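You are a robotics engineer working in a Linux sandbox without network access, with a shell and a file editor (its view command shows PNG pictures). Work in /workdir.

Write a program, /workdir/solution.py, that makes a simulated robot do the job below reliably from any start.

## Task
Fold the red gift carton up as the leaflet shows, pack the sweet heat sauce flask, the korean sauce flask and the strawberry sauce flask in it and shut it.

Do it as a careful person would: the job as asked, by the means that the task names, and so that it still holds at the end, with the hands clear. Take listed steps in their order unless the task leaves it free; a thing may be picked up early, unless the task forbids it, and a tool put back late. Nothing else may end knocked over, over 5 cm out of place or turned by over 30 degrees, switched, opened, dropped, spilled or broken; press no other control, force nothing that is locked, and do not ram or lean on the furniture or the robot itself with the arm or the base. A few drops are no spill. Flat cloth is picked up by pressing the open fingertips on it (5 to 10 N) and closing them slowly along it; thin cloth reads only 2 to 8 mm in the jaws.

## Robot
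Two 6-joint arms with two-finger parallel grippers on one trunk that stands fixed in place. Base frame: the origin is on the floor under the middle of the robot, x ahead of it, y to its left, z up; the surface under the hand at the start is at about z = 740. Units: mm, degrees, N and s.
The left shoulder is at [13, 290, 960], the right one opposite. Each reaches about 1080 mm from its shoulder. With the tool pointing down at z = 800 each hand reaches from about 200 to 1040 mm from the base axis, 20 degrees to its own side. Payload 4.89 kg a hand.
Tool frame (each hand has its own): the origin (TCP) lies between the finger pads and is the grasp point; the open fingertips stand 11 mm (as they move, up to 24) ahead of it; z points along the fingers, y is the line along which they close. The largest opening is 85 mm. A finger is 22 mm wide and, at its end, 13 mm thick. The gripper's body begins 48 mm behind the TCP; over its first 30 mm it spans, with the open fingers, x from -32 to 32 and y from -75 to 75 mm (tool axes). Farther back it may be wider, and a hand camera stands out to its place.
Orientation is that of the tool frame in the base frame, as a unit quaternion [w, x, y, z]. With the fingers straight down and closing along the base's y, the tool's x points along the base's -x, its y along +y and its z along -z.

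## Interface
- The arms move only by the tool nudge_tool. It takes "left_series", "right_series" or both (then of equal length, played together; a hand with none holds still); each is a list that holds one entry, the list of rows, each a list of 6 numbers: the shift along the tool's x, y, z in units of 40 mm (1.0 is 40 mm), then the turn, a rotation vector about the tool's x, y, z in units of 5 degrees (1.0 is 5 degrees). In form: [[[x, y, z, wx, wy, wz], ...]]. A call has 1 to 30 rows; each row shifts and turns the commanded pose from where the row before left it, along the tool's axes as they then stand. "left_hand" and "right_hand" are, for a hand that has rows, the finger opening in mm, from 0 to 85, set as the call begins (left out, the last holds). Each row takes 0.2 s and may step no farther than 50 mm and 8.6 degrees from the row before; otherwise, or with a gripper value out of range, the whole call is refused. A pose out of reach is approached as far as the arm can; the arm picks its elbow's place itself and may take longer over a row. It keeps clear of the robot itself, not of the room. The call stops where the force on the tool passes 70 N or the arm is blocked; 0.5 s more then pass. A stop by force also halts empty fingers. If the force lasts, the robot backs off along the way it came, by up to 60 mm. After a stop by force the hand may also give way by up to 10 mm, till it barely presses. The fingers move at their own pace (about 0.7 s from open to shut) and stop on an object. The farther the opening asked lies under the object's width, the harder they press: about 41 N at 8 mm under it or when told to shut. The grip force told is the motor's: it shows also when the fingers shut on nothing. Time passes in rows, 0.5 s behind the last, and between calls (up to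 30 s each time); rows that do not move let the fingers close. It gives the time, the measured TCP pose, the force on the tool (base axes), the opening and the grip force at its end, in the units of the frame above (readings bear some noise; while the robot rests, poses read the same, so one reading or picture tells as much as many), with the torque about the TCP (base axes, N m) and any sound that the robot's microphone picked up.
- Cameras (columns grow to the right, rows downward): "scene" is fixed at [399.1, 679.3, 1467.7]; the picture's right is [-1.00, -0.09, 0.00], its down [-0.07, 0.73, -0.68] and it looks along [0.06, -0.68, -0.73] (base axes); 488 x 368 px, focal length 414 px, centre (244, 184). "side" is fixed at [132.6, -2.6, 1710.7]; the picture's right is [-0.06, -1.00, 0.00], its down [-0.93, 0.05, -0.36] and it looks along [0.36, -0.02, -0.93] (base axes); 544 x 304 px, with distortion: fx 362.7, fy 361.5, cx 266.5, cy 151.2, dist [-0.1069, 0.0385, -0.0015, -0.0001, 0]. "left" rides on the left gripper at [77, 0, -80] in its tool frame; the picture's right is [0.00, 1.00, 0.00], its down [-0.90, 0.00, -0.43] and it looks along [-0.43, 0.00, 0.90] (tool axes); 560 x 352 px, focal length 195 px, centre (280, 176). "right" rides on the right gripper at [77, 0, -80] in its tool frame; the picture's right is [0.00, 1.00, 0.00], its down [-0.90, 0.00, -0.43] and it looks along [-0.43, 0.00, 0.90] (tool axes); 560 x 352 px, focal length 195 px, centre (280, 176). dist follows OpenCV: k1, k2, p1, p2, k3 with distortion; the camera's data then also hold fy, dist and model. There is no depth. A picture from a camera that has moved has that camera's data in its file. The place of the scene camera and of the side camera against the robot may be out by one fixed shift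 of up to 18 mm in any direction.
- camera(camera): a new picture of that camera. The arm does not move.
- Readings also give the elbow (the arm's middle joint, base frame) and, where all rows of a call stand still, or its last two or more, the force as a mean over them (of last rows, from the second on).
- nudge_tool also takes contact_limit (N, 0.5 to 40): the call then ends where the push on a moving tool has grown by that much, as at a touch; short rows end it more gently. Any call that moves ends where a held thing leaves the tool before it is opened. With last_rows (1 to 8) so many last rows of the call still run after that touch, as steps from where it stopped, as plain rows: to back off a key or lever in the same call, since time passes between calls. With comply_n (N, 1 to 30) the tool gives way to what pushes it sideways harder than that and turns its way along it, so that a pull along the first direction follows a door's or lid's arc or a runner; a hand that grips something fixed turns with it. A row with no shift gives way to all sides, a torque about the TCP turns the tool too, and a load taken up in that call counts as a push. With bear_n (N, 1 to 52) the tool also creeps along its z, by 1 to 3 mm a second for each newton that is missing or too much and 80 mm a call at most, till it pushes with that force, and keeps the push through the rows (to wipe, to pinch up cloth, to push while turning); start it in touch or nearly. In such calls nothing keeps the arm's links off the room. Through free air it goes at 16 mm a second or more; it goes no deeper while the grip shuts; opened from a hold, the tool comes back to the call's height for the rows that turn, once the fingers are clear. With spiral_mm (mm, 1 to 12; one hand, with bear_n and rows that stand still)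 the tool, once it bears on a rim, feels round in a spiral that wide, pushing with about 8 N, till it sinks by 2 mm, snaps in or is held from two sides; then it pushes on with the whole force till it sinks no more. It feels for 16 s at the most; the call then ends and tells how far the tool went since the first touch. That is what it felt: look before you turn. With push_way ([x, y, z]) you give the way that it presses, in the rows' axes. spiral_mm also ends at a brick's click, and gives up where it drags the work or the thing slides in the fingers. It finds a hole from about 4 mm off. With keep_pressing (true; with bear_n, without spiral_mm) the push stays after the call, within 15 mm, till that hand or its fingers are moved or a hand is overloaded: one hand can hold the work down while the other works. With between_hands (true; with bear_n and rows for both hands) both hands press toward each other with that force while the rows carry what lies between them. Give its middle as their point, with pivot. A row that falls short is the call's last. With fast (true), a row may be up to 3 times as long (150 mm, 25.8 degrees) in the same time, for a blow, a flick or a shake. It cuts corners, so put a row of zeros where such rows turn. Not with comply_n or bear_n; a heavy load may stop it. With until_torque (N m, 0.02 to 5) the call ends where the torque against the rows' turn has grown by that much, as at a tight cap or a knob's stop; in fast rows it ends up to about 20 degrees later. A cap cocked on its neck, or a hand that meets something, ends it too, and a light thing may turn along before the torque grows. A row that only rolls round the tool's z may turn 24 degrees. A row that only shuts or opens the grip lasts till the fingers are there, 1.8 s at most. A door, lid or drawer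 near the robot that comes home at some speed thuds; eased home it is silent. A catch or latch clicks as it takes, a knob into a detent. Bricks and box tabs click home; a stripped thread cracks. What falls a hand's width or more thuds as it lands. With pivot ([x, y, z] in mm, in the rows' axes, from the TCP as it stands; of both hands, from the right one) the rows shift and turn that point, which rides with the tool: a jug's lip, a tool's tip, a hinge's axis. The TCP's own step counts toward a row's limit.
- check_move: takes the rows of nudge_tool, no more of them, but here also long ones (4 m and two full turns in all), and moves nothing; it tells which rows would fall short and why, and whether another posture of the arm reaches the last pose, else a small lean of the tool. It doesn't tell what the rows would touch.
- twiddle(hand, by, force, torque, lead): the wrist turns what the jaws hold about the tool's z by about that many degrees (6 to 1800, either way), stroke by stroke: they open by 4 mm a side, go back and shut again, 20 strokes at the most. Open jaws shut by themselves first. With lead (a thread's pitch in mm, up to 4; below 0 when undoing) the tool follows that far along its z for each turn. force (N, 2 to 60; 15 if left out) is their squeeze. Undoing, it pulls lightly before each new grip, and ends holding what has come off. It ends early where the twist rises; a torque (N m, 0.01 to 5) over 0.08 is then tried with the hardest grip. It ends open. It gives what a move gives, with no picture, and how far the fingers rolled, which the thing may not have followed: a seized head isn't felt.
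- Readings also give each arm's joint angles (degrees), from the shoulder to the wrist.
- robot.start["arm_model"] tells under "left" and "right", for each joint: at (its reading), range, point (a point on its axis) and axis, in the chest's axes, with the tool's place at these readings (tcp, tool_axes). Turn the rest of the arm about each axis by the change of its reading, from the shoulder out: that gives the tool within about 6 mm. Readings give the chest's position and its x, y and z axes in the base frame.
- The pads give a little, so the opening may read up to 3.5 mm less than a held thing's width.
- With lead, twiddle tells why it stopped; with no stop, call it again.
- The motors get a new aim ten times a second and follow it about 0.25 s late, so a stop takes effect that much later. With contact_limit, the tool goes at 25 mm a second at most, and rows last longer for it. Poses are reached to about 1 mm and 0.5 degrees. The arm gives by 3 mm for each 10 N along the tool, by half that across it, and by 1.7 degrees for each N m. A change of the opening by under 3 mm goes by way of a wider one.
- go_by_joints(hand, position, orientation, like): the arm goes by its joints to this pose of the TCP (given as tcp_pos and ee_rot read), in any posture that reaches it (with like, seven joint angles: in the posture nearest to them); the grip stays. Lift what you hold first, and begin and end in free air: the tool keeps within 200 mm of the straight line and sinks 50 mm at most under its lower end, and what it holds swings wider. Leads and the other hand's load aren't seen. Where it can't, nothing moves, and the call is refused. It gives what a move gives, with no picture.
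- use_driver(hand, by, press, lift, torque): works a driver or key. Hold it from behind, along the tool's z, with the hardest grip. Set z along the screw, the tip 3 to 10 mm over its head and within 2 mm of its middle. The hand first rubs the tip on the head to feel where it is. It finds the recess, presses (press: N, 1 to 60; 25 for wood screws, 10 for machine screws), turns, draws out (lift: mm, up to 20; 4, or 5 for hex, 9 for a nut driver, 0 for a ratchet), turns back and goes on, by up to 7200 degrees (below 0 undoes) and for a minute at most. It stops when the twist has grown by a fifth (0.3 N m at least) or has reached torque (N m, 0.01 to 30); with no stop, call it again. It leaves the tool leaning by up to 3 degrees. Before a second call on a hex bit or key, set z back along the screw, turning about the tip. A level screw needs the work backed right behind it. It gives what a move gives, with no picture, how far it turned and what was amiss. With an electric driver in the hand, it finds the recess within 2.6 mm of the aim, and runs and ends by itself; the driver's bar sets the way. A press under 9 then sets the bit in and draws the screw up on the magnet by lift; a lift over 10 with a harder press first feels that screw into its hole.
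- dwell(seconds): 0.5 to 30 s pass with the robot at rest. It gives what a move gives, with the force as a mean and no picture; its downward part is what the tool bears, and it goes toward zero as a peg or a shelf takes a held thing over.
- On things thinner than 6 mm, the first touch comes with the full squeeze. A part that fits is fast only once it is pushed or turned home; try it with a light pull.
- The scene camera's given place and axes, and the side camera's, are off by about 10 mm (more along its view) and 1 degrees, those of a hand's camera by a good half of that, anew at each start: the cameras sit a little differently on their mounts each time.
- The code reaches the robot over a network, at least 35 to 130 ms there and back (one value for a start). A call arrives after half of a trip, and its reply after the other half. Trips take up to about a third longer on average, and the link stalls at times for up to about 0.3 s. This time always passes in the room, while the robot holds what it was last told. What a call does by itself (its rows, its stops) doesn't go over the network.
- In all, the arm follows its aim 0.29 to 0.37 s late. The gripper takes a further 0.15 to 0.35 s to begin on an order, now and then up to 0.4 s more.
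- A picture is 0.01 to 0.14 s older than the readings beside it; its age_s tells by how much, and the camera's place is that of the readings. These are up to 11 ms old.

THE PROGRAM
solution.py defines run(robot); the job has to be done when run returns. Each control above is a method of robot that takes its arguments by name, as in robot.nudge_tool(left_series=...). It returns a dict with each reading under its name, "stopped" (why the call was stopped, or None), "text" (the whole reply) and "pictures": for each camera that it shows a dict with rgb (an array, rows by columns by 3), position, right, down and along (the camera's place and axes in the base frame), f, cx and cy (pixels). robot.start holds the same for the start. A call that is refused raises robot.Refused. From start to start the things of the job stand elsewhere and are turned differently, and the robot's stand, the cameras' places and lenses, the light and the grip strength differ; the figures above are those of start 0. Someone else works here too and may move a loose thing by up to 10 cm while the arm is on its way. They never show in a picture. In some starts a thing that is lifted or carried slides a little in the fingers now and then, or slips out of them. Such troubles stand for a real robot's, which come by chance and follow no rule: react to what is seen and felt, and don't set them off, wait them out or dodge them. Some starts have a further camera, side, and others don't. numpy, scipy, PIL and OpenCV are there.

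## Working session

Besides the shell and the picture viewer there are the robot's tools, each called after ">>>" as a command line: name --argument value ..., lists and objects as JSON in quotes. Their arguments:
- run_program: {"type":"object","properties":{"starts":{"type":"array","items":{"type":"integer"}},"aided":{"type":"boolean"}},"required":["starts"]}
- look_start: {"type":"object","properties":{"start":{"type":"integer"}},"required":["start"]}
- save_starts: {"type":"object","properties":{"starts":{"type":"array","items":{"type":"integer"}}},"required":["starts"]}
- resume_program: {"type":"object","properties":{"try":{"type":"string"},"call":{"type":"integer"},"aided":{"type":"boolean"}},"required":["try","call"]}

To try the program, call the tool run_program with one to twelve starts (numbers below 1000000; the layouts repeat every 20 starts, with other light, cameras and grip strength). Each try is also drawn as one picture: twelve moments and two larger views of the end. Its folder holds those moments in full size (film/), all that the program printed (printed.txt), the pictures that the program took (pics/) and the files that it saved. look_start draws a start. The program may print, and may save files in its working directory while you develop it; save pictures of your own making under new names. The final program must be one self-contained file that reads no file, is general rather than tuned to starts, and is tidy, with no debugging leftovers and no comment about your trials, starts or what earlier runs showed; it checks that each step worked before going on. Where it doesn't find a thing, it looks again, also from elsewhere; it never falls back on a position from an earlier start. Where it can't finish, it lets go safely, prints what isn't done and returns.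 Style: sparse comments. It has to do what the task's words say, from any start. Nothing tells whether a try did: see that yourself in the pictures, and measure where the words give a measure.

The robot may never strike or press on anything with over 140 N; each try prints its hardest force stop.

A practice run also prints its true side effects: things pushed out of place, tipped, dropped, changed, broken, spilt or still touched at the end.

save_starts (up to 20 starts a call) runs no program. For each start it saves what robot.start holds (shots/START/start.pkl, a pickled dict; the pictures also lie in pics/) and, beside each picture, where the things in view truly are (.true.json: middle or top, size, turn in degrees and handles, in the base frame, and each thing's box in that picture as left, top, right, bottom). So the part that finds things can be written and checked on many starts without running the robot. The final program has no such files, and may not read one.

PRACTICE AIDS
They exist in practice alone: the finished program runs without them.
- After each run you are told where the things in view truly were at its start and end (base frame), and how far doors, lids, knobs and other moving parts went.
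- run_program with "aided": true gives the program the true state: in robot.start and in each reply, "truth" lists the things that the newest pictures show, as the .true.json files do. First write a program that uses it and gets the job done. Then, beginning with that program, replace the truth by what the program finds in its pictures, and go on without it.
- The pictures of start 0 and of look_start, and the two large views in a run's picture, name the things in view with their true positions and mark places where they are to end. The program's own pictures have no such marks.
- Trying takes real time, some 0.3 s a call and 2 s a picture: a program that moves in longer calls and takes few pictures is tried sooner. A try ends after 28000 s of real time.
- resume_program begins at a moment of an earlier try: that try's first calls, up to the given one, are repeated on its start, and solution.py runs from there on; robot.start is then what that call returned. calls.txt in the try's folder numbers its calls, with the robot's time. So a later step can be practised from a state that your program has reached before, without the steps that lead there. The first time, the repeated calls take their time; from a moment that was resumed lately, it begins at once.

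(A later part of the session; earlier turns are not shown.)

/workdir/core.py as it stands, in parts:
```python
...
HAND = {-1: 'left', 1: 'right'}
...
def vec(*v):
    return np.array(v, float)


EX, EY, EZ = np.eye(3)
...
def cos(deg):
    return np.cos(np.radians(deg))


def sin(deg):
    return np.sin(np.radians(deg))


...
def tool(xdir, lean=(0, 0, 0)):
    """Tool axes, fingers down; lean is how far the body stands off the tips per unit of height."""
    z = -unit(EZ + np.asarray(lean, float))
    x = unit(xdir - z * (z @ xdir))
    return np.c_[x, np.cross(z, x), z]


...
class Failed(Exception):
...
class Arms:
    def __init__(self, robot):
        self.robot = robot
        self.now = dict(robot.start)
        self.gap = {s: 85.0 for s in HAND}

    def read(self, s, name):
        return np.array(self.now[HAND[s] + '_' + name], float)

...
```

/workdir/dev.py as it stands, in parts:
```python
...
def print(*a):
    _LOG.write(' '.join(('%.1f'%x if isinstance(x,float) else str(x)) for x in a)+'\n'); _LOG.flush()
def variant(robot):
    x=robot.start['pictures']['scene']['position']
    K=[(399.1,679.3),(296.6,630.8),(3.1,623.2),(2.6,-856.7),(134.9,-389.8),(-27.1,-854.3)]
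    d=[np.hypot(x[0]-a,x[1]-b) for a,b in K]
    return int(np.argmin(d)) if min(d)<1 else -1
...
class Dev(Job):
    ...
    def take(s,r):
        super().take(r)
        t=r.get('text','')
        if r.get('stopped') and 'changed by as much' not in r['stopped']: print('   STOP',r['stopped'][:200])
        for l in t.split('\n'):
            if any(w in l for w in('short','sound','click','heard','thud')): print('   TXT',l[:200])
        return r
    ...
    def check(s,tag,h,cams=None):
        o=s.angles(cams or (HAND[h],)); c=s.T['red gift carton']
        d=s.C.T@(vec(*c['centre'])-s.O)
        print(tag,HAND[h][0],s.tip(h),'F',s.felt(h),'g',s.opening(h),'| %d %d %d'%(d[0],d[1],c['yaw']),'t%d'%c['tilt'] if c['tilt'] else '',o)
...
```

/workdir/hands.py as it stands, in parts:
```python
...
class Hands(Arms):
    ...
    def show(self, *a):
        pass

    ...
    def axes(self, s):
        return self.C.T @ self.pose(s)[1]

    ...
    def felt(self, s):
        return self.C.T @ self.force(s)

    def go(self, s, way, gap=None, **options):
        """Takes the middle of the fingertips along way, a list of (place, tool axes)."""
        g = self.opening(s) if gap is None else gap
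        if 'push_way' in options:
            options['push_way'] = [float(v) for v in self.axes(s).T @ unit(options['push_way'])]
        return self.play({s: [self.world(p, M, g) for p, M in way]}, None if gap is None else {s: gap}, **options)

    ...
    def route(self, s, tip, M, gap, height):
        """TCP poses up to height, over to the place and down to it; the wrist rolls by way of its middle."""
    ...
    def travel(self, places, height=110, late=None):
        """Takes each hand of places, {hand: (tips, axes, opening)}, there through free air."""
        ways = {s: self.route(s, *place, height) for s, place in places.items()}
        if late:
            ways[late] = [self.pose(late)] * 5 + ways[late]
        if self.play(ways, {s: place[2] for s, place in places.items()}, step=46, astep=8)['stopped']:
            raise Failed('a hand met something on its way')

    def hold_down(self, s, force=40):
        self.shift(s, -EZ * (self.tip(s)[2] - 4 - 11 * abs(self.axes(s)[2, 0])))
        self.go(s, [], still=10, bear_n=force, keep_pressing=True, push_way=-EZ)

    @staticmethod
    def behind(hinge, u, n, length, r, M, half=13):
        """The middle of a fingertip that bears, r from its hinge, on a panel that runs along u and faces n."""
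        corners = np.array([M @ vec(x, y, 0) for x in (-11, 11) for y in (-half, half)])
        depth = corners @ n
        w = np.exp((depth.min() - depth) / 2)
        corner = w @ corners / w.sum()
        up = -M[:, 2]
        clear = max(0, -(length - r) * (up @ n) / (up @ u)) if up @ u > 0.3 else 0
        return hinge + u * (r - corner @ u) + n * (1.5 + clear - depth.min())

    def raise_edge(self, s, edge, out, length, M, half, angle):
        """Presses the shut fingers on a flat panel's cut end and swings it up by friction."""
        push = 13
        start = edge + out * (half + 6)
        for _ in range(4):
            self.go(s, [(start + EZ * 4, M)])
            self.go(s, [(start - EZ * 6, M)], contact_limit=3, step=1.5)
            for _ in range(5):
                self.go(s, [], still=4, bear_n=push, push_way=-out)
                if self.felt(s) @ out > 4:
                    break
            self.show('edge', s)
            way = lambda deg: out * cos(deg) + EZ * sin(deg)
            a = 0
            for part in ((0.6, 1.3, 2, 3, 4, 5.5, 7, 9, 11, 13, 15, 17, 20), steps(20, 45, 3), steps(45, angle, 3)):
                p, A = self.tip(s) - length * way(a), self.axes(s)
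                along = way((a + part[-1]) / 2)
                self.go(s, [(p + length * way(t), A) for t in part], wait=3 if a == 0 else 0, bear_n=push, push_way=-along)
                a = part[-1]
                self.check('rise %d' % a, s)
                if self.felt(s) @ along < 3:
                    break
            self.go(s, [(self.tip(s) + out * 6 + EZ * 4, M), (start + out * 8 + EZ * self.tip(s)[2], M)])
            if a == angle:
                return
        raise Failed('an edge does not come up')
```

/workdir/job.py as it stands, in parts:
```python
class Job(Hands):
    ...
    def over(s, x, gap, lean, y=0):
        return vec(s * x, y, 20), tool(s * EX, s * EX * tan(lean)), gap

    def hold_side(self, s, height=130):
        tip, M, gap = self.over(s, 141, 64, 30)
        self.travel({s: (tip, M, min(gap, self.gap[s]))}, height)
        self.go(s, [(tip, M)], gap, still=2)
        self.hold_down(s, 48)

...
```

```bash
cd /workdir; cat runs/031_start0/log.txt | cut -c1-220; ls runs/031_start0/pics | tr '\n' ' ' | cut -c1-1500; cat mont.py; cat dry.py kin.py
```

```text
ANG start #2 0.0 [472.0, 132.0, 741.0] -77.0 0 
dragged l [-122.9   -3.3    2.3] F [ 7.  -4.7 15.9] g 0.0 13.0
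dragged r [127.3   1.2   2.5] F [ 5.5  0.2 15. ] g 0.0 13.0
ANG drag #10 14.0 [506.0, 214.0, 742.0] -86.0 0 
edge r [ -31.3 -132.9   -0. ] F [ 0.7 -9.3  3.6] g 0.0 31.8
rise 20 r [ -31.  -128.8   22.6] F [  2.2 -13.1   1.3] g 0.0 | 0 0 -86  fw=19
rise 45 r [ -31.3 -111.    51.7] F [ 3.  -9.6  5.9] g 0.0 | 0 0 -86  fw=47
rise 60 r [-31.2 -94.3  63.7] F [ 1.4 -6.1  8.2] g 0.0 | 0 1 -86  fw=63
   STOP stopped in row 4 (left hand): the held thing left the tool; the commanded pose is now the measured one
126 r [-28.7 -31.9  50. ] F [-0.2 -3.   0. ] g 0.0 | -1 2 -86  fw=122 lwt=2
pressed r [-34.6  22.4  18.9] F [ 1.2  5.5 34.9] g 0.0 | -1 2 -86  fw=166 lfe=-79 rfe=-79
free r [-28.7 -90.   51.1] F [-0.1 -0.1  0.5] g 0.0 | -1 2 -86  fw=93 lfe=-41 rfe=-41
ANG front #40 67.2 [508.0, 216.0, 742.0] -85.0 0 fw=93 lfe=-41 lwt=2 rfe=-41
   STOP stopped in row 3 (left hand): the held thing left the tool; the commanded pose is now the measured one
edge l [ -0.2 298.1   0.7] F [0.9 8.9 0.2] g 0.1 83.9
rise 20 l [ -0.4 296.1  24.2] F [ 0.2 14.5  0.8] g 0.1 | 0 0 -85  l=6 tf=6
rise 45 l [ -0.6 278.9  47.1] F [-1.3  7.4  3.2] g 0.1 | 0 0 -85  l=0 tf=46
rise 60 l [  0.2 260.1  52.1] F [1.1 2.4 1.6] g 0.1 | 0 0 -85  tf=67
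flap l [  0.6 273.3  51.8] F [ 0.  -0.2  0. ] g 50.3 | 0 0 -85  rwt=2 tf=31
pinch l [  0.7 231.2  34.6] F [ 0.5 -1.7  0.4] g 2.7 | 0 0 -86  l=4 tf=64
up l [ -1.5   6.4 194.8] F [ 1.6  3.6 -5.3] g 3.2 | 0 0 -85  bw=100 row=-2 rwt=5 tf=0
down l [  0.5 167.4 159.4] F [-1.3  1.7  1.5] g 3.2 | 0 0 -85  bw=50 l=2 row=0 tf=18
slid l [ -1.9 157.6 128.2] F [-0.  -0.3 -0.9] g 26.0 | 0 0 -85  bw=48
deep l [ -1.1 153.7 129.6] F [-2.6  4.2  5.2] g 3.1 | 0 0 -85  bw=51 tf=2
122 l [  1.1 -24.8 148.1] F [-7.6 -3.4  9.1] g 3.1 | 0 0 -85 t1 bw=116 tf=-3
153 l [ -2.5  -1.9 137. ] F [-14.8   0.2  30.5] g 3.1 | 0 0 -85  bw=144 l=-56 rbe=-12
pressed l [ -2.   -3.2 108.8] F [-16.    3.   41.3] g 3.1 | 0 0 -85  bw=166 l=-85 rbe=-79 rwt=3 tf=4
back l [  0.1 111.8 134.1] F [-2.8  0.8  3.4] g 3.4 | 0 0 -85  bw=97 l=-54 rbe=-40 tf=7
ANG back #84 140.7 [509.0, 216.0, 742.0] -85.0 0 bw=85 fw=93 lbe=-40 l=-42 rbe=-40 rfe=-41 rwt=3 tf=8
fork l [-108.5   57.3   37.2] F [-0.   0.3 -0.4] g 6.1 | 0 0 -85  lbe=-6
100 l [-74.1  24.1  41.6] F [-0.9  0.5  0.3] g 6.0 | 0 0 -85 t2 lbe=96
156 l [-41.1  33.8  39.3] F [-0.1 -7.5  5.7] g 9.3 | 0 0 -85 t1 bw=73 lbe=140 row=-4
   STOP stopped in row 7 (left hand): the held thing left the tool; the commanded pose is now the measured one
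free l [-82.2  32.6  89.6] F [0.4 0.8 0.2] g 12.1 | 0 0 -86  bw=80 lbe=73 row=0
fork l [-107.2  -64.8   38.1] F [ 0.2 -0.3 -0.2] g 36.2 | 0 0 -86  fw=87 lfe=-24
100 l [-73.8 -23.6  42.1] F [-2.4  0.5  0.6] g 36.0 | 2 6 -88  bw=84 fw=90 lfe=96
156 l [-41.2 -35.4  39.1] F [-0.5  1.1  1.1] g 36.1 | 2 5 -87  fw=59 lfe=143 rfe=-10
   STOP stopped in row 3 (left hand): the held thing left the tool; the commanded pose is now the measured one
   STOP stopped in row 3 (left hand): the held thing left the tool; the commanded pose is now the measured one
   STOP stopped in row 3 (left hand): the held thing left the tool; the commanded pose is now the measured one
   STOP stopped in row 3 (left hand): the held thing left the tool; the commanded pose is now the measured one
free l [-82.5 -34.3  93.2] F [ 0.7 -0.2 -0.5] g 36.7 | 2 5 -87  fw=76 lfe=78 rfe=-25
ANG left ears #119 196.2 [515.0, 215.0, 742.0] -87.0 0 lbe=73 lfe=78 lwt=2 rbe=-39 rfe=-25 rwt=4
   STOP stopped in row 3 (right hand): the held thing left the tool; the commanded pose is now the measured one
fork r [109.2  57.2  37.6] F [1.  0.1 0.1] g 4.8 | 0 0 -87  rbe=-4 rwt=1
100 r [73.4 24.5 40.6] F [0.9 0.8 0. ] g 5.7 | 0 0 -87 t1 bw=82 rbe=98
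156 r [42.6 33.7 40.4] F [ 4.8 -4.   1.4] g 9.3 | 0 0 -87  bw=73 rbe=138
   STOP stopped in row 7 (right hand): the held thing left the tool; the commanded pose is now the measured one
free r [82.1 33.7 92.3] F [0.  0.1 0.3] g 12.2 | 0 0 -87  bw=70 rbe=73
fork r [107.6 -63.9  36.3] F [-0.3 -0.2 -0.3] g 6.9 | 0 0 -87  fw=82 rfe=-18
100 r [ 76.6 -24.9  41.8] F [0.8 0.5 0.6] g 5.9 | 0 0 -87  fw=84 rfe=94
156 r [ 41.5 -36.   40.9] F [5.8 1.7 4.1] g 10.0 | 0 0 -87  fw=72 rfe=141
   STOP stopped in row 6 (right hand): the held thing left the tool; the commanded pose is now the measured one
free r [ 81.9 -34.2  89.6] F [ 0.5 -0.2 -0.3] g 11.8 | 0 1 -87  fw=74 rfe=74
ANG right ears #148 239.7 [516.0, 216.0, 742.0] -87.0 0 bw=70 fw=74 lbe=73 lfe=78 lwt=3 rbe=73 rfe=74
   STOP stopped in row 8 (left hand): the held thing left the tool; the commanded pose is now the measured one
edge r [243.4   1.1   0.1] F [10.3 -0.7  3.5] g 27.8 256.8
rise 20 r [238.    1.7  26.2] F [10.9  1.3  3.2] g 27.8 | 2 1 -88  lwt=1 riw=12 rwt=10
rise 45 r [218.1   1.8  53.5] F [5.9 1.4 3.6] g 27.9 | 2 2 -88  riw=39 rwt=12
rise 60 r [199.1   2.2  64.3] F [3.4 1.2 6.4] g 27.9 | 2 2 -88  riw=62 rwt=8
[86. 60. 26.] r [ 58.5   1.1 102. ] F [-0.1  0.4  1.4] g 0.0 | 2 2 -88  rbe=88 rfe=88 riw=52 row=85 rwt=10
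[44. 30. 22.] r [164.   -1.7  93.2] F [-0.8  0.9 -0.6] g 0.0 | 2 2 -88  rbe=73 rfe=74 riw=30 row=44 rwt=2
ANG right outer #171 279.4 [519.0, 214.0, 741.0] -88.0 0 bw=70 fw=75 lbe=73 lfe=78 rbe=73 rfe=74 riw=29 row=39
edge l [-241.8    0.8    0.5] F [-10.1  -0.2   0.6] g 28.1 294.7
rise 20 l [-236.1    0.8   27.2] F [-9.6  0.5  2.7] g 28.1 | 0 1 -88  liw=12 lwt=12
rise 45 l [-214.3    1.1   52.7] F [-2.2 -0.6  1.6] g 28.1 | 0 1 -88  liw=42
edge l [-239.     1.4    1.7] F [-6.8 -0.7  2.3] g 28.1 307.3
rise 20 l [-226.5    1.2   25.9] F [-4.2  0.9  2.5] g 28.1 | 0 1 -88  liw=34 lwt=7
rise 45 l [-198.3    1.3   46.4] F [-2.1 -1.1  1.2] g 28.1 | 0 1 -88  liw=55 low=2 lwt=13
edge l [-235.2    0.5    2.4] F [-5.5 -0.4  3. ] g 28.1 320.2
rise 20 l [-219.6    0.3   24.6] F [-2.1 -0.2  0. ] g 28.1 | 0 2 -88  liw=42 lwt=7
edge l [-234.8    0.     2.2] F [-4.7 -0.9  2.7] g 27.6 329.7
rise 20 l [-218.7   -0.2   24.4] F [-1.7 -0.   0.7] g 28.0 | 0 2 -88  
FAILED an edge does not come up
000_left.json 000_left.png 000_right.json 000_right.png 000_scene.json 000_scene.png 000_side.json 000_side.png 001_scene.json 001_scene.png 002_side.json 002_side.png 011_scene.json 011_scene.png 012_side.json 012_side.png 024_right.json 024_right.png 026_right.json 026_right.png 028_right.json 028_right.png 038_right.json 038_right.png 042_right.json 042_right.png 047_right.json 047_right.png 048_scene.json 048_scene.png 049_side.json 049_side.png 061_left.json 061_left.png 063_left.json 063_left.png 065_left.json 065_left.png 075_left.json 075_left.png 078_left.json 078_left.png 081_left.json 081_left.png 083_left.json 083_left.png 086_left.json 086_left.png 088_left.json 088_left.png 090_left.json 090_left.png 093_left.json 093_left.png 094_right.json 094_right.png 096_left.json 096_left.png 097_right.json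 097_right.png 100_left.json 100_left.png 102_scene.json 102_scene.png 103_side.json 103_side.png 108_left.json 108_left.png 112_left.json 112_left.png 114_left.json 114_left.png 119_left.json 119_left.png 124_left.json 124_left.png 126_left.json 126_left.png 128_left.json 128_left.png 136_left.json 136_left.png 142_scene.json 142_scene.png 143_side.json 143_side.png 149_right.json 149_right.png 153_right.json 153_right.png 155_right.json 155_right.png 160_right.json 160_right.png 164_right.json 164_right.png 166_right.json 166_right.png 169_right.json 169_right.png 173_right.json 173_right.png 174_scene.json 174_scene.png 175_side.json 175_side.png 185_right.json 185_ri
import sys, cv2, numpy as np
def mont(files, out, cols=2, scale=1.0, labels=None):
    ims=[cv2.imread(f) if isinstance(f,str) else f for f in files]
    ims=[cv2.resize(i,None,fx=scale,fy=scale,interpolation=cv2.INTER_CUBIC) for i in ims]
    h=max(i.shape[0] for i in ims); w=max(i.shape[1] for i in ims)
    rows=(len(ims)+cols-1)//cols
    M=np.zeros((rows*h,cols*w,3),np.uint8)
    for k,i in enumerate(ims):
        r,c=divmod(k,cols); M[r*h:r*h+i.shape[0],c*w:c*w+i.shape[1]]=i
        if labels: cv2.putText(M,str(labels[k]),(c*w+4,r*h+16),cv2.FONT_HERSHEY_SIMPLEX,0.5,(0,255,255),1)
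    cv2.imwrite(out,M)
if __name__=='__main__':
    out=sys.argv[1]; cols=int(sys.argv[2]); sc=float(sys.argv[3]); fs=sys.argv[4:]
    mont(fs,out,cols,sc,[f[-28:] for f in fs])
import numpy as np,sys,kin
exec(''.join(open(f).read() for f in('core.py','hands.py','job.py')))
class Dry(Job):
    def __init__(s,x,y,yaw):
        s.O,s.C=vec(x,y,TABLE),turn(EZ,yaw); s.gap={L:85.,R:85.}; s.f=np.zeros(3); s.now={}
        s.P={h:(vec(x,y-h*170,900),tool(-EX)) for h in HAND}; s.K={h:kin.ik(h,*s.P[h]) for h in HAND}; s.reset()
    hard,presses=45,((0,15),)
    def reset(s): s.w={}
    def pose(s,h): return s.P[h]
    def opening(s,h): return s.gap[h]
    def force(s,h): return s.f
    def check(s,*a,**k): pass
    def play(s,ways,gaps=None,step=42,astep=7.5,wait=0,still=0,loaded=False,**o):
        s.gap.update(gaps or {})
        ps={h:s.split(*s.P[h],ways[h] or [s.P[h]],42,7.5) for h in ways}; n=max(map(len,ps.values()))
        if 'push_way' in o: s.f=-s.P[list(ways)[0]][1]@vec(*o['push_way'])*o['bear_n']
        for i in range(n):
            for h in ways:
                s.P[h]=ps[h][min(i,len(ps[h])-1)]; old=s.K[h]['q']; k=s.K[h]=kin.ik(h,*s.P[h]); t=HAND[h][0]
                at=s.C.T@(s.P[h][0]-s.O)
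                s.note('reach',817-k['D'],t,at); s.note('own',kin.own(k)[0],t+kin.own(k)[1],at); s.note('low',kin.low(k)[0],t+kin.low(k)[1],at)
                s.note('wrist',kin.wrist(k)[0],t+kin.wrist(k)[1],at); s.note('q7',175-abs(k['q'][5]),t,at); s.note('sing',90-abs(k['q'][4]-90),t,at); s.note('near',k['h'],t,at)
                s.note('q4',164-k['q'][2],t,at); s.note('jump',-abs(k['q']-old).max(),t,at)
            s.note('arms',*kin.apart(s.K[L],s.K[R]),at)
        return dict(stopped=None,text='')
    def note(s,k,v,t,at):
        if k not in s.w or v<s.w[k][0]: s.w[k]=(v,t,at)
    def report(s,tag,all=False):
        lim=dict(reach=25,own=72,wrist=45,low=10,q7=10,sing=18,near=200,q4=5,arms=40,jump=-25)
        print('  %-10s'%tag,'  '.join('%s %d %s@%d,%d,%d'%(k,v,t,*at) for k,(v,t,at) in s.w.items() if all or v<lim[k])); s.reset()
if __name__=='__main__':
    steps_=sys.argv[1].split(';')
    for P in eval(sys.argv[2]):
        print(P); b=Dry(*P)
        for st in steps_: eval('b.'+st); b.report(st[:10])
import numpy as np
def ik(s,p,M):
    """joint angles and capsules of arm s for a TCP pose"""
    m=np.array([1,s,1.]); B=np.array([60,-420,959.8])
    p=p*m; z=M[:,2]*m; x=M[:,0]*m; y=M[:,1]*m
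    W=p-242*z-B; h=np.hypot(*W[:2])
    q1=np.arctan2(W[1],W[0])-np.arcsin(min(1,132/h))
    r=np.array([np.cos(q1),np.sin(q1),0]); t=np.array([-r[1],r[0],0]); e=np.array([0,0,1.])
    d=-np.cross(t,z); q6=np.degrees(np.arccos(z@t)); d/=np.linalg.norm(d)
    w2=W-100*d; w1=w2-127*t; a,b=w1@r,w1[2]; D=np.hypot(a,b)
    c=(D*D-425**2-392**2)/(2*425*392); q4=np.arccos(np.clip(c,-1,1))
    q2=np.arctan2(a,b)-np.arctan2(392*np.sin(q4),425+392*np.cos(q4))
    el=425*(np.sin(q2)*r+np.cos(q2)*e)
    q5=np.degrees(q2+q4-np.arctan2(-d[2],d@r)); q7=np.degrees(np.arctan2(np.cross(-d,x)@z,-d@x))
    T=p-B
    C=dict(base=(-200*e,20*e,62),sh=(38*t,158*t,60),upper=(138*t,138*t+el,50),elbow=(el+27*t,el+147*t,55),fore=(el+6*t,w1,38),
      w1=(w1-20*t,w1+120*t,40),w2=(w2-10*d,w2+110*d,40),w3=(W-20*z,W+90*z,40),body=(T-140*z,T-85*z,40),
      knuck=(T-55*z-38*y,T-55*z+38*y,22),cam=(T-96*z+78*x,T-96*z+78*x,24),box=(T-98*z-35*x,T-98*z-35*x,22))
    C={k:((u+B)*m,(v+B)*m,rr) for k,(u,v,rr) in C.items()}
    return dict(q=np.r_[np.degrees([q1,q2,q4]),q5,q6,q7],D=D,h=h,C=C)
def seg(a,b,c,d):
    u,v,w=b-a,d-c,a-c; A,Bb,Cc,D,E=u@u+1e-9,u@v,v@v+1e-9,u@w,v@w
    s=np.clip((Bb*E-Cc*D)/(A*Cc-Bb*Bb+1e-9),0,1); t=np.clip((Bb*s+E)/Cc,0,1); s=np.clip((Bb*t-D)/A,0,1)
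    return np.linalg.norm(w+s*u-t*v)
FAR=('fore','w1','w2','w3','body','knuck','cam','box')
def apart(A,B):
    return min((seg(*A['C'][i][:2],*B['C'][j][:2])-A['C'][i][2]-B['C'][j][2],i+'-'+j) for i in FAR+('elbow',) for j in FAR+('elbow',))
def own(A):
    return min((seg(*A['C'][i][:2],*A['C'][j][:2])-A['C'][i][2]-A['C'][j][2],i+'-'+j) for i in FAR[1:] for j in('base','sh','upper'))
def wrist(A):
    return min((seg(*A['C'][i][:2],*A['C']['fore'][:2])-A['C'][i][2]-38,i+'-fore') for i in FAR[3:])
def low(A):
    return min((min(A['C'][i][0][2],A['C'][i][1][2])-A['C'][i][2]-740,i) for i in FAR)
```

View /workdir/start0/pics/000_scene.png

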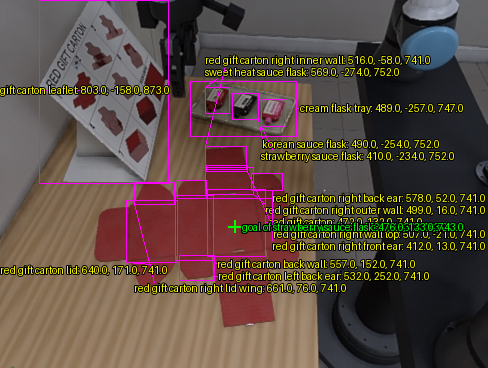

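```bash
cd /workdir; python3 mont.py v/a.png 2 1.0 runs/031_start0/pics/119_left.png runs/031_start0/pics/124_left.png runs/031_start0/pics/126_left.png runs/031_start0/pics/128_left.png runs/031_start0/pics/136_left.png runs/031_start0/pics/164_right.png; sed -n 100,122p runs/031_start0/calls.txt | cut -c1-260
```

```text
100 169.6 s nudge_tool
101 170.9 s nudge_tool
102 171.1 s camera
103 175.3 s nudge_tool
104 175.4 s camera
105 177.8 s nudge_tool
106 177.9 s camera
107 179.1 s nudge_tool
108 180.2 s nudge_tool
109 181.3 s nudge_tool
110 183.7 s nudge_tool
111 184.8 s nudge_tool
112 186.2 s nudge_tool
113 186.3 s camera
114 190.8 s nudge_tool
115 192.2 s nudge_tool
116 193.2 s nudge_tool
117 196.2 s nudge_tool
118 196.3 s camera
119 196.4 s camera
120 197.6 s nudge_tool
121 200.9 s nudge_tool
122 202.2 s nudge_tool
```

View /workdir/v/a.png

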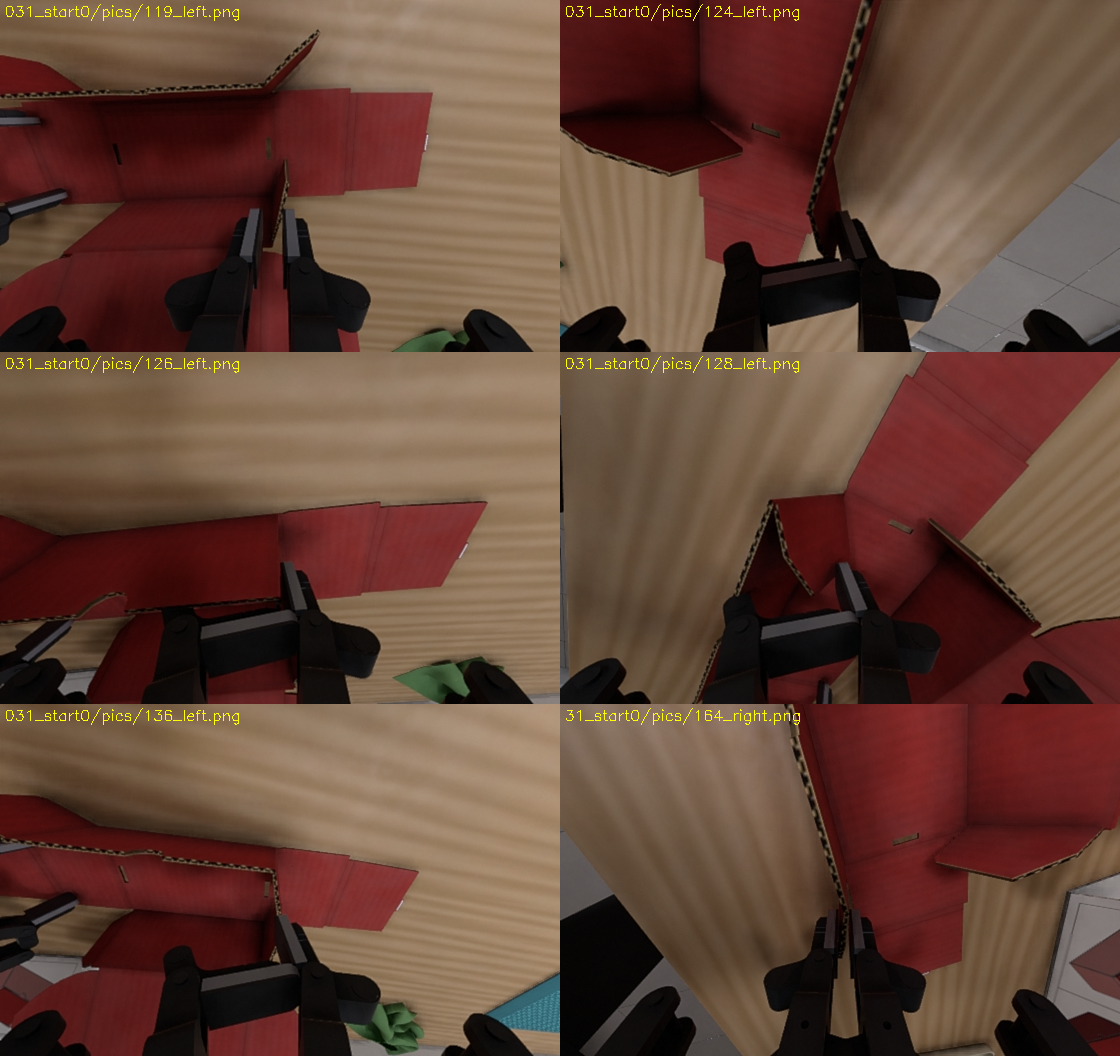

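```bash
cd /workdir; ls runs | tr '\n' ' '; echo; for d in runs/02[345]*; do echo == $d; ls $d | tr '\n' ' '; head -3 $d/log.txt | cut -c1-200; done; cat last.sh logs.sh b.sh
```

```text
002_start0 003_start0 004_start0 006_start0 006_start100 006_start20 006_start40 006_start60 006_start80 007_start0 008_start0 009_start0 010_start0 011_start0 011_start13 011_start20 011_start40 012_start0 012_start13 012_start40 013_start0 013_start20 014_start0 014_start13 014_start20 015_start0 015_start13 016_start0 017_start0 018_start0 019_start0 020_start0 021_start0 022_start0 023_start0 024_start0 025_start0 026_start0 026_start20 026_start40 026_start60 027_start0 027_start20 027_start60 028_start0 028_start20 028_start60 029_start0 029_start20 029_start40 029_start60 030_start0 030_start20 030_start40 030_start60 031_start0 031_start20 031_start60 
== runs/023_start0
calls.txt film film.png log.txt pics printed.txt solution.py ANG start #3 14.6 [489.0, 213.0, 742.0] -87.0 0 
edge r [ -33.  -133.1    0.1] F [ 2.3 -8.1  4.4] g 0.0 30.4
rise 20 r [ -32.9 -129.4   21.6] F [  2.  -12.2   0.4] g 0.0 | 0 0 -87  fw=18
== runs/024_start0
calls.txt film film.png log.txt pics printed.txt solution.py ANG start #3 61.9 [495.0, 214.0, 742.0] -86.0 0 fw=87 lfe=-26 lwt=2 rfe=-26
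pinch l [-110.5  173.9   -0.1] F [0.8 0.6 5.4] g 71.3 76.2
raised l [-112.   155.5   66.1] F [-3.8  4.   3.3] g 69.3 | 0 0 -86  bw=28 fw=83 llw=9 l=7
== runs/025_start0
calls.txt film film.png log.txt pics printed.txt solution.py ANG start #3 159.3 [452.0, 161.0, 741.0] -75.0 0 bw=107 lbe=-10 llw=-23 rbe=-29 rfe=-25 rlw=-9
   STOP stopped in row 4 (right hand): the held thing left the tool; the commanded pose is now the measured one
ear 60 r [106.  -40.5  17.7] F [ 2.6 -0.7  1.4] g 0.0 | 0 0 -74  fw=89 lfe=57 lwt=2 rbe=-21 rfe=55
#!/bin/bash
ls -d /workdir/runs/* | sort | tail -1
#!/bin/bash
for d in $(ls -d /workdir/runs/* | sort | tail -${1:-1}); do echo "== $d"; cut -c1-${2:-220} $d/log.txt | sed 's/stopped in row \([0-9]*\) (\([a-z]*\) hand): the force on the tool changed by as much.*/touch row \1 \2/'; done
cat core.py hands.py job.py dev.py m.py > solution.py
```

```bash
cd /workdir; cut -c1-200 runs/031_start60/log.txt | head -12; echo; cut -c1-200 runs/031_start20/log.txt | tail -16; echo; cut -c1-200 runs/030_start40/log.txt | tail -32
```

```text
ANG start #2 0.0 [472.0, 133.0, 741.0] -77.0 0 
dragged l [-123.3    0.     2.5] F [ 5.9 -3.2 12.7] g 0.0 12.9
dragged r [125.3   0.3   2.6] F [ 4.6 -2.5 13.5] g 0.1 12.9
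ANG drag #10 13.9 [506.0, 213.0, 742.0] -86.0 0 
   STOP stopped in row 5 (left hand): the force on the tool passed its limit at 70 N (the readings are from after the stop); the commanded pose is now the measured one
edge r [ -30.1 -131.4   -0.1] F [ 0.6 -5.7  1.6] g 0.1 29.5
rise 20 r [ -29.9 -101.2   19.6] F [ 0.1 -0.5 -0.5] g 0.1 | 0 15 -86  
edge r [-29.2 -82.4  -0. ] F [ 0.4 -2.5  0.9] g 0.1 46.2
rise 20 r [-29.1 -43.   17.4] F [-0.2 -0.2 -0.4] g 0.1 | 0 64 -85  
edge r [-29.9 -48.2   0.3] F [ 1.1 -1.6  0.5] g 0.1 63.2
rise 20 r [-29.  -30.2  14.3] F [  1.7 -15.   -8.1] g 0.1 | 0 99 -86  
rise 45 r [-29.5  -2.7  42.7] F [ 1.2 -1.5 -0.3] g 0.1 | 0 99 -86  

edge l [  0.8 297.7   1.6] F [0.9 8.  0.3] g 0.0 81.3
rise 20 l [  0.6 295.3  24.3] F [-0.6 14.4  1.5] g 0.0 | 0 0 -86  l=6 tf=7
rise 45 l [  0.6 277.9  47.6] F [0.8 9.2 4. ] g 0.0 | 0 0 -86  l=0 tf=47
rise 60 l [  0.8 258.6  51.7] F [0.5 3.2 1.9] g 0.0 | 0 0 -86  tf=68
flap l [ -0.6 273.2  52.8] F [-0.  -0.1  0.1] g 50.1 | 0 0 -86  rwt=2 tf=32
pinch l [  1.3 232.4  33.8] F [ 0.8 -2.6  0.4] g 3.2 | 0 0 -86  l=4 tf=65
up l [ -0.8   3.2 195.5] F [5.2 0.2 4.4] g 3.2 | 0 0 -86 t1 bw=100 l=7 row=-3 rwt=4 tf=-1
down l [  0.2 168.5 160.3] F [2.  3.1 2.6] g 3.2 | 0 0 -86  bw=50 l=2 row=0 tf=18
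slid l [  1.  157.5 129.6] F [-0.2 -0.9  0.4] g 25.9 | 0 0 -86  bw=47
deep l [  0.3 154.1 129.7] F [2.7 2.3 3.3] g 3.2 | 0 0 -85  bw=51 l=0 tf=2
122 l [  0.8 -25.2 147.8] F [ 6.7 -1.4  5. ] g 3.2 | 0 0 -85  bw=115 l=5 tf=-3
153 l [  1.2  -2.3 125.7] F [8.4 0.4 6.2] g 6.6 | 0 0 -85  bw=70 l=72 tf=-58
pressed l [ 0.5 -9.5 47.1] F [7.9 1.8 5.8] g 3.6 | 0 0 -85  bw=58 l=131 tf=-103
back l [  0.6 115.7 137.1] F [-1.9 -0.2  1.3] g 3.6 | 0 0 -86 t1 bw=29 l=61 tf=-41
ANG back #84 141.2 [508.0, 216.0, 742.0] -86.0 0 bw=42 fw=92 l=60 rfe=-40 rwt=4 tf=-45
FAILED back wall at 41

ear 78 l [-98.2 -36.1  40.1] F [-1.4 -0.9  0.7] g 0.1 | 3 7 -88 t4 fw=107 lfe=-54 rbe=3 row=3 rwt=2
ear 104 l [-86.9 -18.6  43.6] F [-1.8  0.1  1.6] g 0.1 | 3 7 -88  fw=94 lfe=-42 rbe=1 row=0
ear 170 l [-61.7 -32.   14. ] F [-0.4  2.2  0.5] g 0.1 | 2 6 -88  fw=76 lfe=-30 row=-2
free l [-120.6  -36.8   40.8] F [ 0.9 -0.1 -0.5] g 0.1 | 2 6 -88  fw=80 row=0
ANG left ears #63 109.5 [515.0, 214.0, 742.0] -88.0 0 fw=80 lfe=-30 lwt=2 rfe=-40 rwt=3
   STOP stopped in row 3 (right hand): the held thing left the tool; the commanded pose is now the measured one
   STOP stopped in row 3 (left hand): the held thing left the tool; the commanded pose is now the measured one
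front l [-63.9 -59.5  57.3] F [-0.9 -0.4  0.4] g 0.0 | 0 0 -87  fw=95 lwt=1 rwt=1
ANG walls #75 126.9 [516.0, 214.0, 741.0] -87.0 0 fw=92 lfe=-30 rfe=-40
edge l [-241.7    0.1    0.2] F [-10.2  -0.3   0.6] g 27.9 135.8
rise 20 l [-236.7   -0.1   26.3] F [-10.6  -2.7   3.1] g 27.9 | 0 0 -87  liw=12 lwt=10
rise 45 l [-215.3   -0.6   52.6] F [-2.4  1.   1.8] g 27.9 | 0 0 -87  liw=40 lwt=13
rise 60 l [-194.4   -0.    58.4] F [-1.4  0.3  0.7] g 27.9 | 0 0 -87  liw=60
[14. 48. 35.] l [-190.5    1.2   53. ] F [-2.2  0.5  0.5] g 0.0 | 0 0 -87  liw=43 low=14 lwt=7
[44. 58. 22.] l [-142.1   -1.1   96.4] F [-0.7  0.6  0.5] g 0.0 | 0 0 -87  liw=51 low=41 lwt=10
open l [-165.4   -0.7   87.9] F [-1.2  0.5  0.2] g 66.5 | 0 1 -87  liw=49 low=47
[86. 68. 26.] l [-84.7   0.7  82. ] F [-2.1  0.9  0.7] g 66.5 | 0 1 -87  fw=88 lfe=-53 liw=59 low=84 lwt=13
alone l [-84.5   1.4  81.6] F [ 1.6 -1.   1.5] g 66.9 | 0 0 -87  fw=82 lfe=-41 liw=62
[90. 92. 20.] l [-67.    0.4  67.9] F [-0.8 -0.9  1.5] g 66.9 | 11 0 -86  fw=80 liw=82 low=85
narrow l [-62.9  -0.7  60.7] F [-0.3  0.2  2.2] g 47.7 | 12 0 -86  lfe=-40 liw=101 low=83
down l [-61.8   0.3  36.7] F [-0.2  0.1  1.9] g 47.7 | 12 0 -86  lfe=-36 liw=133 low=79 lwt=9
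gap 16 l [-79.1  -0.1  34.3] F [ 0.2 -0.1  0.2] g 15.5 | 8 -1 -87  lfe=-37 liw=154 low=81 lwt=19 rfe=-37
   STOP stopped in row 4 (left hand): the held thing left the tool; the commanded pose is now the measured one
lean l [-78.5  24.4  25.8] F [-0.3  0.4  0. ] g 16.8 | 5 6 -88  lfe=-40 low=83
pressed 16 45 l [-78.5  23.1  12.1] F [-3.6 -2.6 30.7] g 20.3 | 7 6 -88  lfe=-37 liw=100 low=81 lwt=81
   TXT heard: click
pressed 11 45 l [-76.5  23.4  10.3] F [ 6.6 -1.1 43.8] g 14.3 | 6 7 -88  liw=83 low=84 lwt=98
pressed 0 45 l [-77.3  24.1  10.7] F [ 3.8 -1.  44.9] g 9.8 | 4 6 -88  lfe=-43 liw=84 low=87 lwt=97
open l [-78.6  22.5  14.6] F [-1.1  4.4 11.4] g 44.1 | 5 4 -88  
clear l [-72.8 -13.6  99.2] F [ 0.2 -0.6  0.1] g 44.1 | 27 -5 -82  lfe=-31 liw=93 low=48 lwt=57
ANG left side #123 187.1 [512.0, 186.0, 742.0] -82.0 0 fw=80 lfe=-31 liw=93 low=48 lwt=57 rfe=-36
FAILED moved
```

```bash
cd /workdir; python3 - <<'E'
import re
h=open('hands.py').read()
a=h.index("    def hold_down"); b=h.index("    @staticmethod\n    def behind")
h=h[:a]+'''    def hold_down(self, s, force=40):
        tip, M = self.tip(s), self.axes(s)
        tip[2] = 4 + 11 * abs(M[2, 0])
        for _ in range(3):
            self.go(s, [(tip, M)])
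            if not self.go(s, [], still=10, bear_n=force, keep_pressing=True, push_way=-EZ)['stopped'] and self.felt(s)[2] > 15:
                self.pressing.add(s)
                return
            force *= 0.85
        raise Failed('a hand cannot hold the carton down')

    def lift(self, s):
        self.pressing.discard(s)
        self.go(s, [(self.tip(s) + EZ * 14, self.axes(s))], self.gap[s] and self.gap[s] + 5, loaded=True)

'''+h[b:]
h=h.replace('''        ways = {s: self.route(s, *place, height) for s, place in places.items()}
''','''        for s in self.pressing & set(places):
            self.lift(s)
        ways = {s: self.route(s, *place, height) for s, place in places.items()}
''')
a=h.index("    def raise_edge")
h=h[:a]+'''    def raise_edge(self, s, edge, out, lengths, M, half):
        """Presses the shut fingers on a flat panel's cut end and swings it up by friction."""
        push = 13
        start = edge + out * (half + 6)
        way = lambda deg: out * cos(deg) + EZ * sin(deg)
        parts = (0, 0.6, 1.3, 2, 3, 4, 5.5, 7, 9, 11, 13, 15, 17, 20), np.arange(20, 45, 3), np.arange(44, 60, 3)
        for _ in range(3):
            self.go(s, [(start + EZ * 4, M)])
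            self.go(s, [(start - EZ * 6, M)], contact_limit=3, step=1.5)
            for _ in range(5):
                self.go(s, [], still=4, bear_n=push, push_way=-out)
                if self.felt(s) @ out > 4:
                    break
            self.show('edge', s)
            for part, length in zip(parts, lengths):
                p, A = self.tip(s) - length * way(part[0]), self.axes(s)
                along = way((part[0] + part[-1]) / 2)
                self.go(s, [(p + length * way(t), A) for t in part[1:]], wait=3 * (part[0] == 0), bear_n=push, push_way=-along)
                self.check('rise %d' % part[-1], s)
                slipped = part[0] == 0 and self.felt(s) @ along < 4
                if slipped:
                    break
            self.go(s, [(self.tip(s) + out * 6 + EZ * 4, M), (start + out * 8 + EZ * self.tip(s)[2], M)])
            if not slipped:
                return
        raise Failed('an edge does not come up')
'''
open('hands.py','w').write(h)
c=open('core.py').read()
c=c.replace("        self.gap = {s: 85.0 for s in HAND}\n","        self.gap = {s: 85.0 for s in HAND}\n        self.pressing = set()\n")
open('core.py','w').write(c)
d=open('dev.py').read()
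d+='''    anchors=True
    def anchor(s,h):
        if not s.anchors: return
        t=s.now['time']; p=s.read(h,'tcp_pos')
        try:
            s.take(s.robot.go_by_joints(hand=HAND[h],position=[float(v) for v in p],orientation=[float(v) for v in s.read(h,'ee_rot')],like=[float(v) for v in s.read(h,'joint angles')]))
            if s.now['time']-t>1.5 or np.linalg.norm(s.read(h,'tcp_pos')-p)>1.5 or s.anchors==2: print('   anchor',s.now['time']-t,s.read(h,'tcp_pos')-p)
        except s.robot.Refused as e: print('   anchor refused',str(e)[:150])
    def travel(s,places,*a,**k):
        super().travel(places,*a,**k)
        for h in places: s.anchor(h)
'''
open('dev.py','w').write(d)
E
cat > m.py <<'E'

def run(robot):
  b=Dev(robot); v=variant(robot); b.anchors=2
  try:
    b.travel({L: b.over(L, 42, 60, 40, 10)}); b.show('a',L)
    b.hold_down(L,40); b.show('held',L)
    b.travel({R: (vec(-30, -139.5, 15), tool(-EY), 0)}); b.show('a',R); b.show('held',L)
    b.hold_side(L,10); b.show('held',L)
    b.go(R,[(vec(-30, -139.5, 3), tool(-EY))]); b.anchor(R); b.show('a',R)
    b.travel({L: b.over(L, 42, 0, 20, 10)}); b.show('a',L)
  except Failed as e: print('FAILED',e)
E
./b.sh
```

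```text
(no output)
```

>>> run_program --starts '[0]' --aided true

```text
start 0: the program ran to its end; ended at 32 s after 19 calls; force stops 0; side effects: none; picture: runs/032_start0/film.png
truly, at the start (base frame, mm): red gift carton middle [472.0, 132.0, 741.0], turned -77.0 degrees; sweet heat sauce flask middle [569.0, -274.0, 752.0], turned 79.0 degrees; red gift carton inside top [476.0, 133.0, 743.0], turned -77.0 degrees; korean sauce flask middle [490.0, -254.0, 752.0], turned 72.0 degrees; strawberry sauce flask middle [410.0, -234.0, 752.0], turned 78.0 degrees; gift carton leaflet middle [803.0, -158.0, 873.0], turned -85.0 degrees; red gift carton right back ear middle [578.0, 52.0, 741.0], turned to 0.0 degrees (shut 90.0, open 0.0); red gift carton back wall middle [557.0, 152.0, 741.0], turned to -0.0 degrees (shut 90.0, open 0.0); red gift carton right outer wall middle [499.0, 16.0, 741.0], turned to 0.0 degrees (shut 90.0, open 0.0); red gift carton right lid wing middle [661.0, 76.0, 741.0], turned to 0.0 degrees (shut 90.0, open 0.0); red gift carton lid middle [640.0, 171.0, 741.0], turned to -0.0 degrees (shut 90.0, open 0.0); cream flask tray middle [489.0, -257.0, 747.0], turned 76.0 degrees; red gift carton right wall top middle [507.0, -21.0, 741.0], turned to -0.0 degrees (shut 90.0, open 0.0); red gift carton left back ear middle [532.0, 252.0, 741.0], turned to 0.0 degrees (shut 90.0, open 0.0); red gift carton right inner wall middle [516.0, -58.0, 741.0], turned to -0.0 degrees (shut 90.0, open 0.0); red gift carton right front ear middle [412.0, 13.0, 741.0], turned to -0.0 degrees (shut 90.0, open 0.0)
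truly, at the end (base frame, mm): red gift carton middle [472.0, 132.0, 742.0], turned -77.0 degrees; sweet heat sauce flask middle [569.0, -274.0, 752.0], turned 79.0 degrees; red gift carton inside top [476.0, 133.0, 743.0], turned -77.0 degrees; korean sauce flask middle [490.0, -254.0, 752.0], turned 72.0 degrees; strawberry sauce flask middle [410.0, -234.0, 752.0], turned 78.0 degrees; red gift carton front wall middle [388.0, 113.0, 742.0], turned to 0.0 degrees (shut 90.0, open 0.0); red gift carton left outer wall middle [446.0, 248.0, 742.0], turned to -0.0 degrees (shut 90.0, open 0.0); red gift carton left front ear middle [366.0, 213.0, 742.0], turned to 0.0 degrees (shut 90.0, open 0.0); red gift carton back wall middle [557.0, 152.0, 742.0], turned to -0.0 degrees (shut 90.0, open 0.0); red gift carton left back ear middle [533.0, 252.0, 742.0], turned to 0.0 degrees (shut 90.0, open 0.0); red gift carton left wall top middle [437.0, 286.0, 742.0], turned to 1.2 degrees (shut 90.0, open 0.0); red gift carton right front ear middle [412.0, 13.0, 742.0], turned to 0.0 degrees (shut 90.0, open 0.0); red gift carton left inner wall middle [428.0, 323.0, 742.0], turned to -0.0 degrees (shut 90.0, open 0.0); red gift carton right outer wall middle [499.0, 16.0, 742.0], turned to 0.0 degrees (shut 90.0, open 0.0); red gift carton right back ear middle [579.0, 51.0, 742.0], turned to 0.0 degrees (shut 90.0, open 0.0); red gift carton lid middle [640.0, 171.0, 742.0], turned to 0.0 degrees (shut 90.0, open 0.0)
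truly, parts that move: red gift carton right back ear turns from 90 (shut) to 0 (open) degrees: 0 at the start, 0 to 0 on the way, 0 at the end; red gift carton back wall turns from 90 (shut) to 0 (open) degrees: -0 at the start, -0 to -0 on the way, -0 at the end; red gift carton right outer wall turns from 90 (shut) to 0 (open) degrees: 0 at the start, 0 to 0 on the way, 0 at the end; red gift carton right lid wing turns from 90 (shut) to 0 (open) degrees: 0 at the start, 0 to 0 on the way, 0 at the end; red gift carton lid turns from 90 (shut) to 0 (open) degrees: -0 at the start, -0 to -0 on the way, 0 at the end; red gift carton right wall top turns from 90 (shut) to 0 (open) degrees: -0 at the start, -0 to -0 on the way, -0 at the end; red gift carton left back ear turns from 90 (shut) to 0 (open) degrees: 0 at the start, 0 to 0 on the way, 0 at the end; red gift carton right inner wall turns from 90 (shut) to 0 (open) degrees: -0 at the start, -0 to -0 on the way, -0 at the end
```

```bash
cd /workdir; ./logs.sh 1
```

```text
== /workdir/runs/032_start0
ANG start #2 0.0 [472.0, 132.0, 741.0] -77.0 0 
   anchor 1.0 [-0.5  0.4 -0.1]
a l [-41.2   9.9  18.7] F [ 0.2 -0.1 -0.5] g 60.6 5.2
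held l [-40.1  11.6   9.1] F [ 0.4 -3.1 33.8] g 62.6 9.2
   anchor 1.2 [-0.4 -0.2  0.2]
a r [ -32.3 -139.2   15.7] F [-0.4 -0.   0. ] g 0.1 14.3
held l [-40.1  11.7   9.1] F [ 1.  -2.9 40.3] g 62.6 14.3
   anchor 1.0 [0.1 0.1 0.1]
held l [-140.8    0.9    7.1] F [ 2.5 -3.  39.5] g 68.7 24.5
   anchor 1.0 [-0.2  0.  -0.1]
a r [ -30.2 -141.2    3.6] F [0.3 0.2 0.2] g 0.1 26.6
   anchor 1.0 [ 0.   0.4 -0.1]
a l [-38.6   9.8  21.2] F [ 0.4 -0.5  0.6] g 0.0 31.6
```

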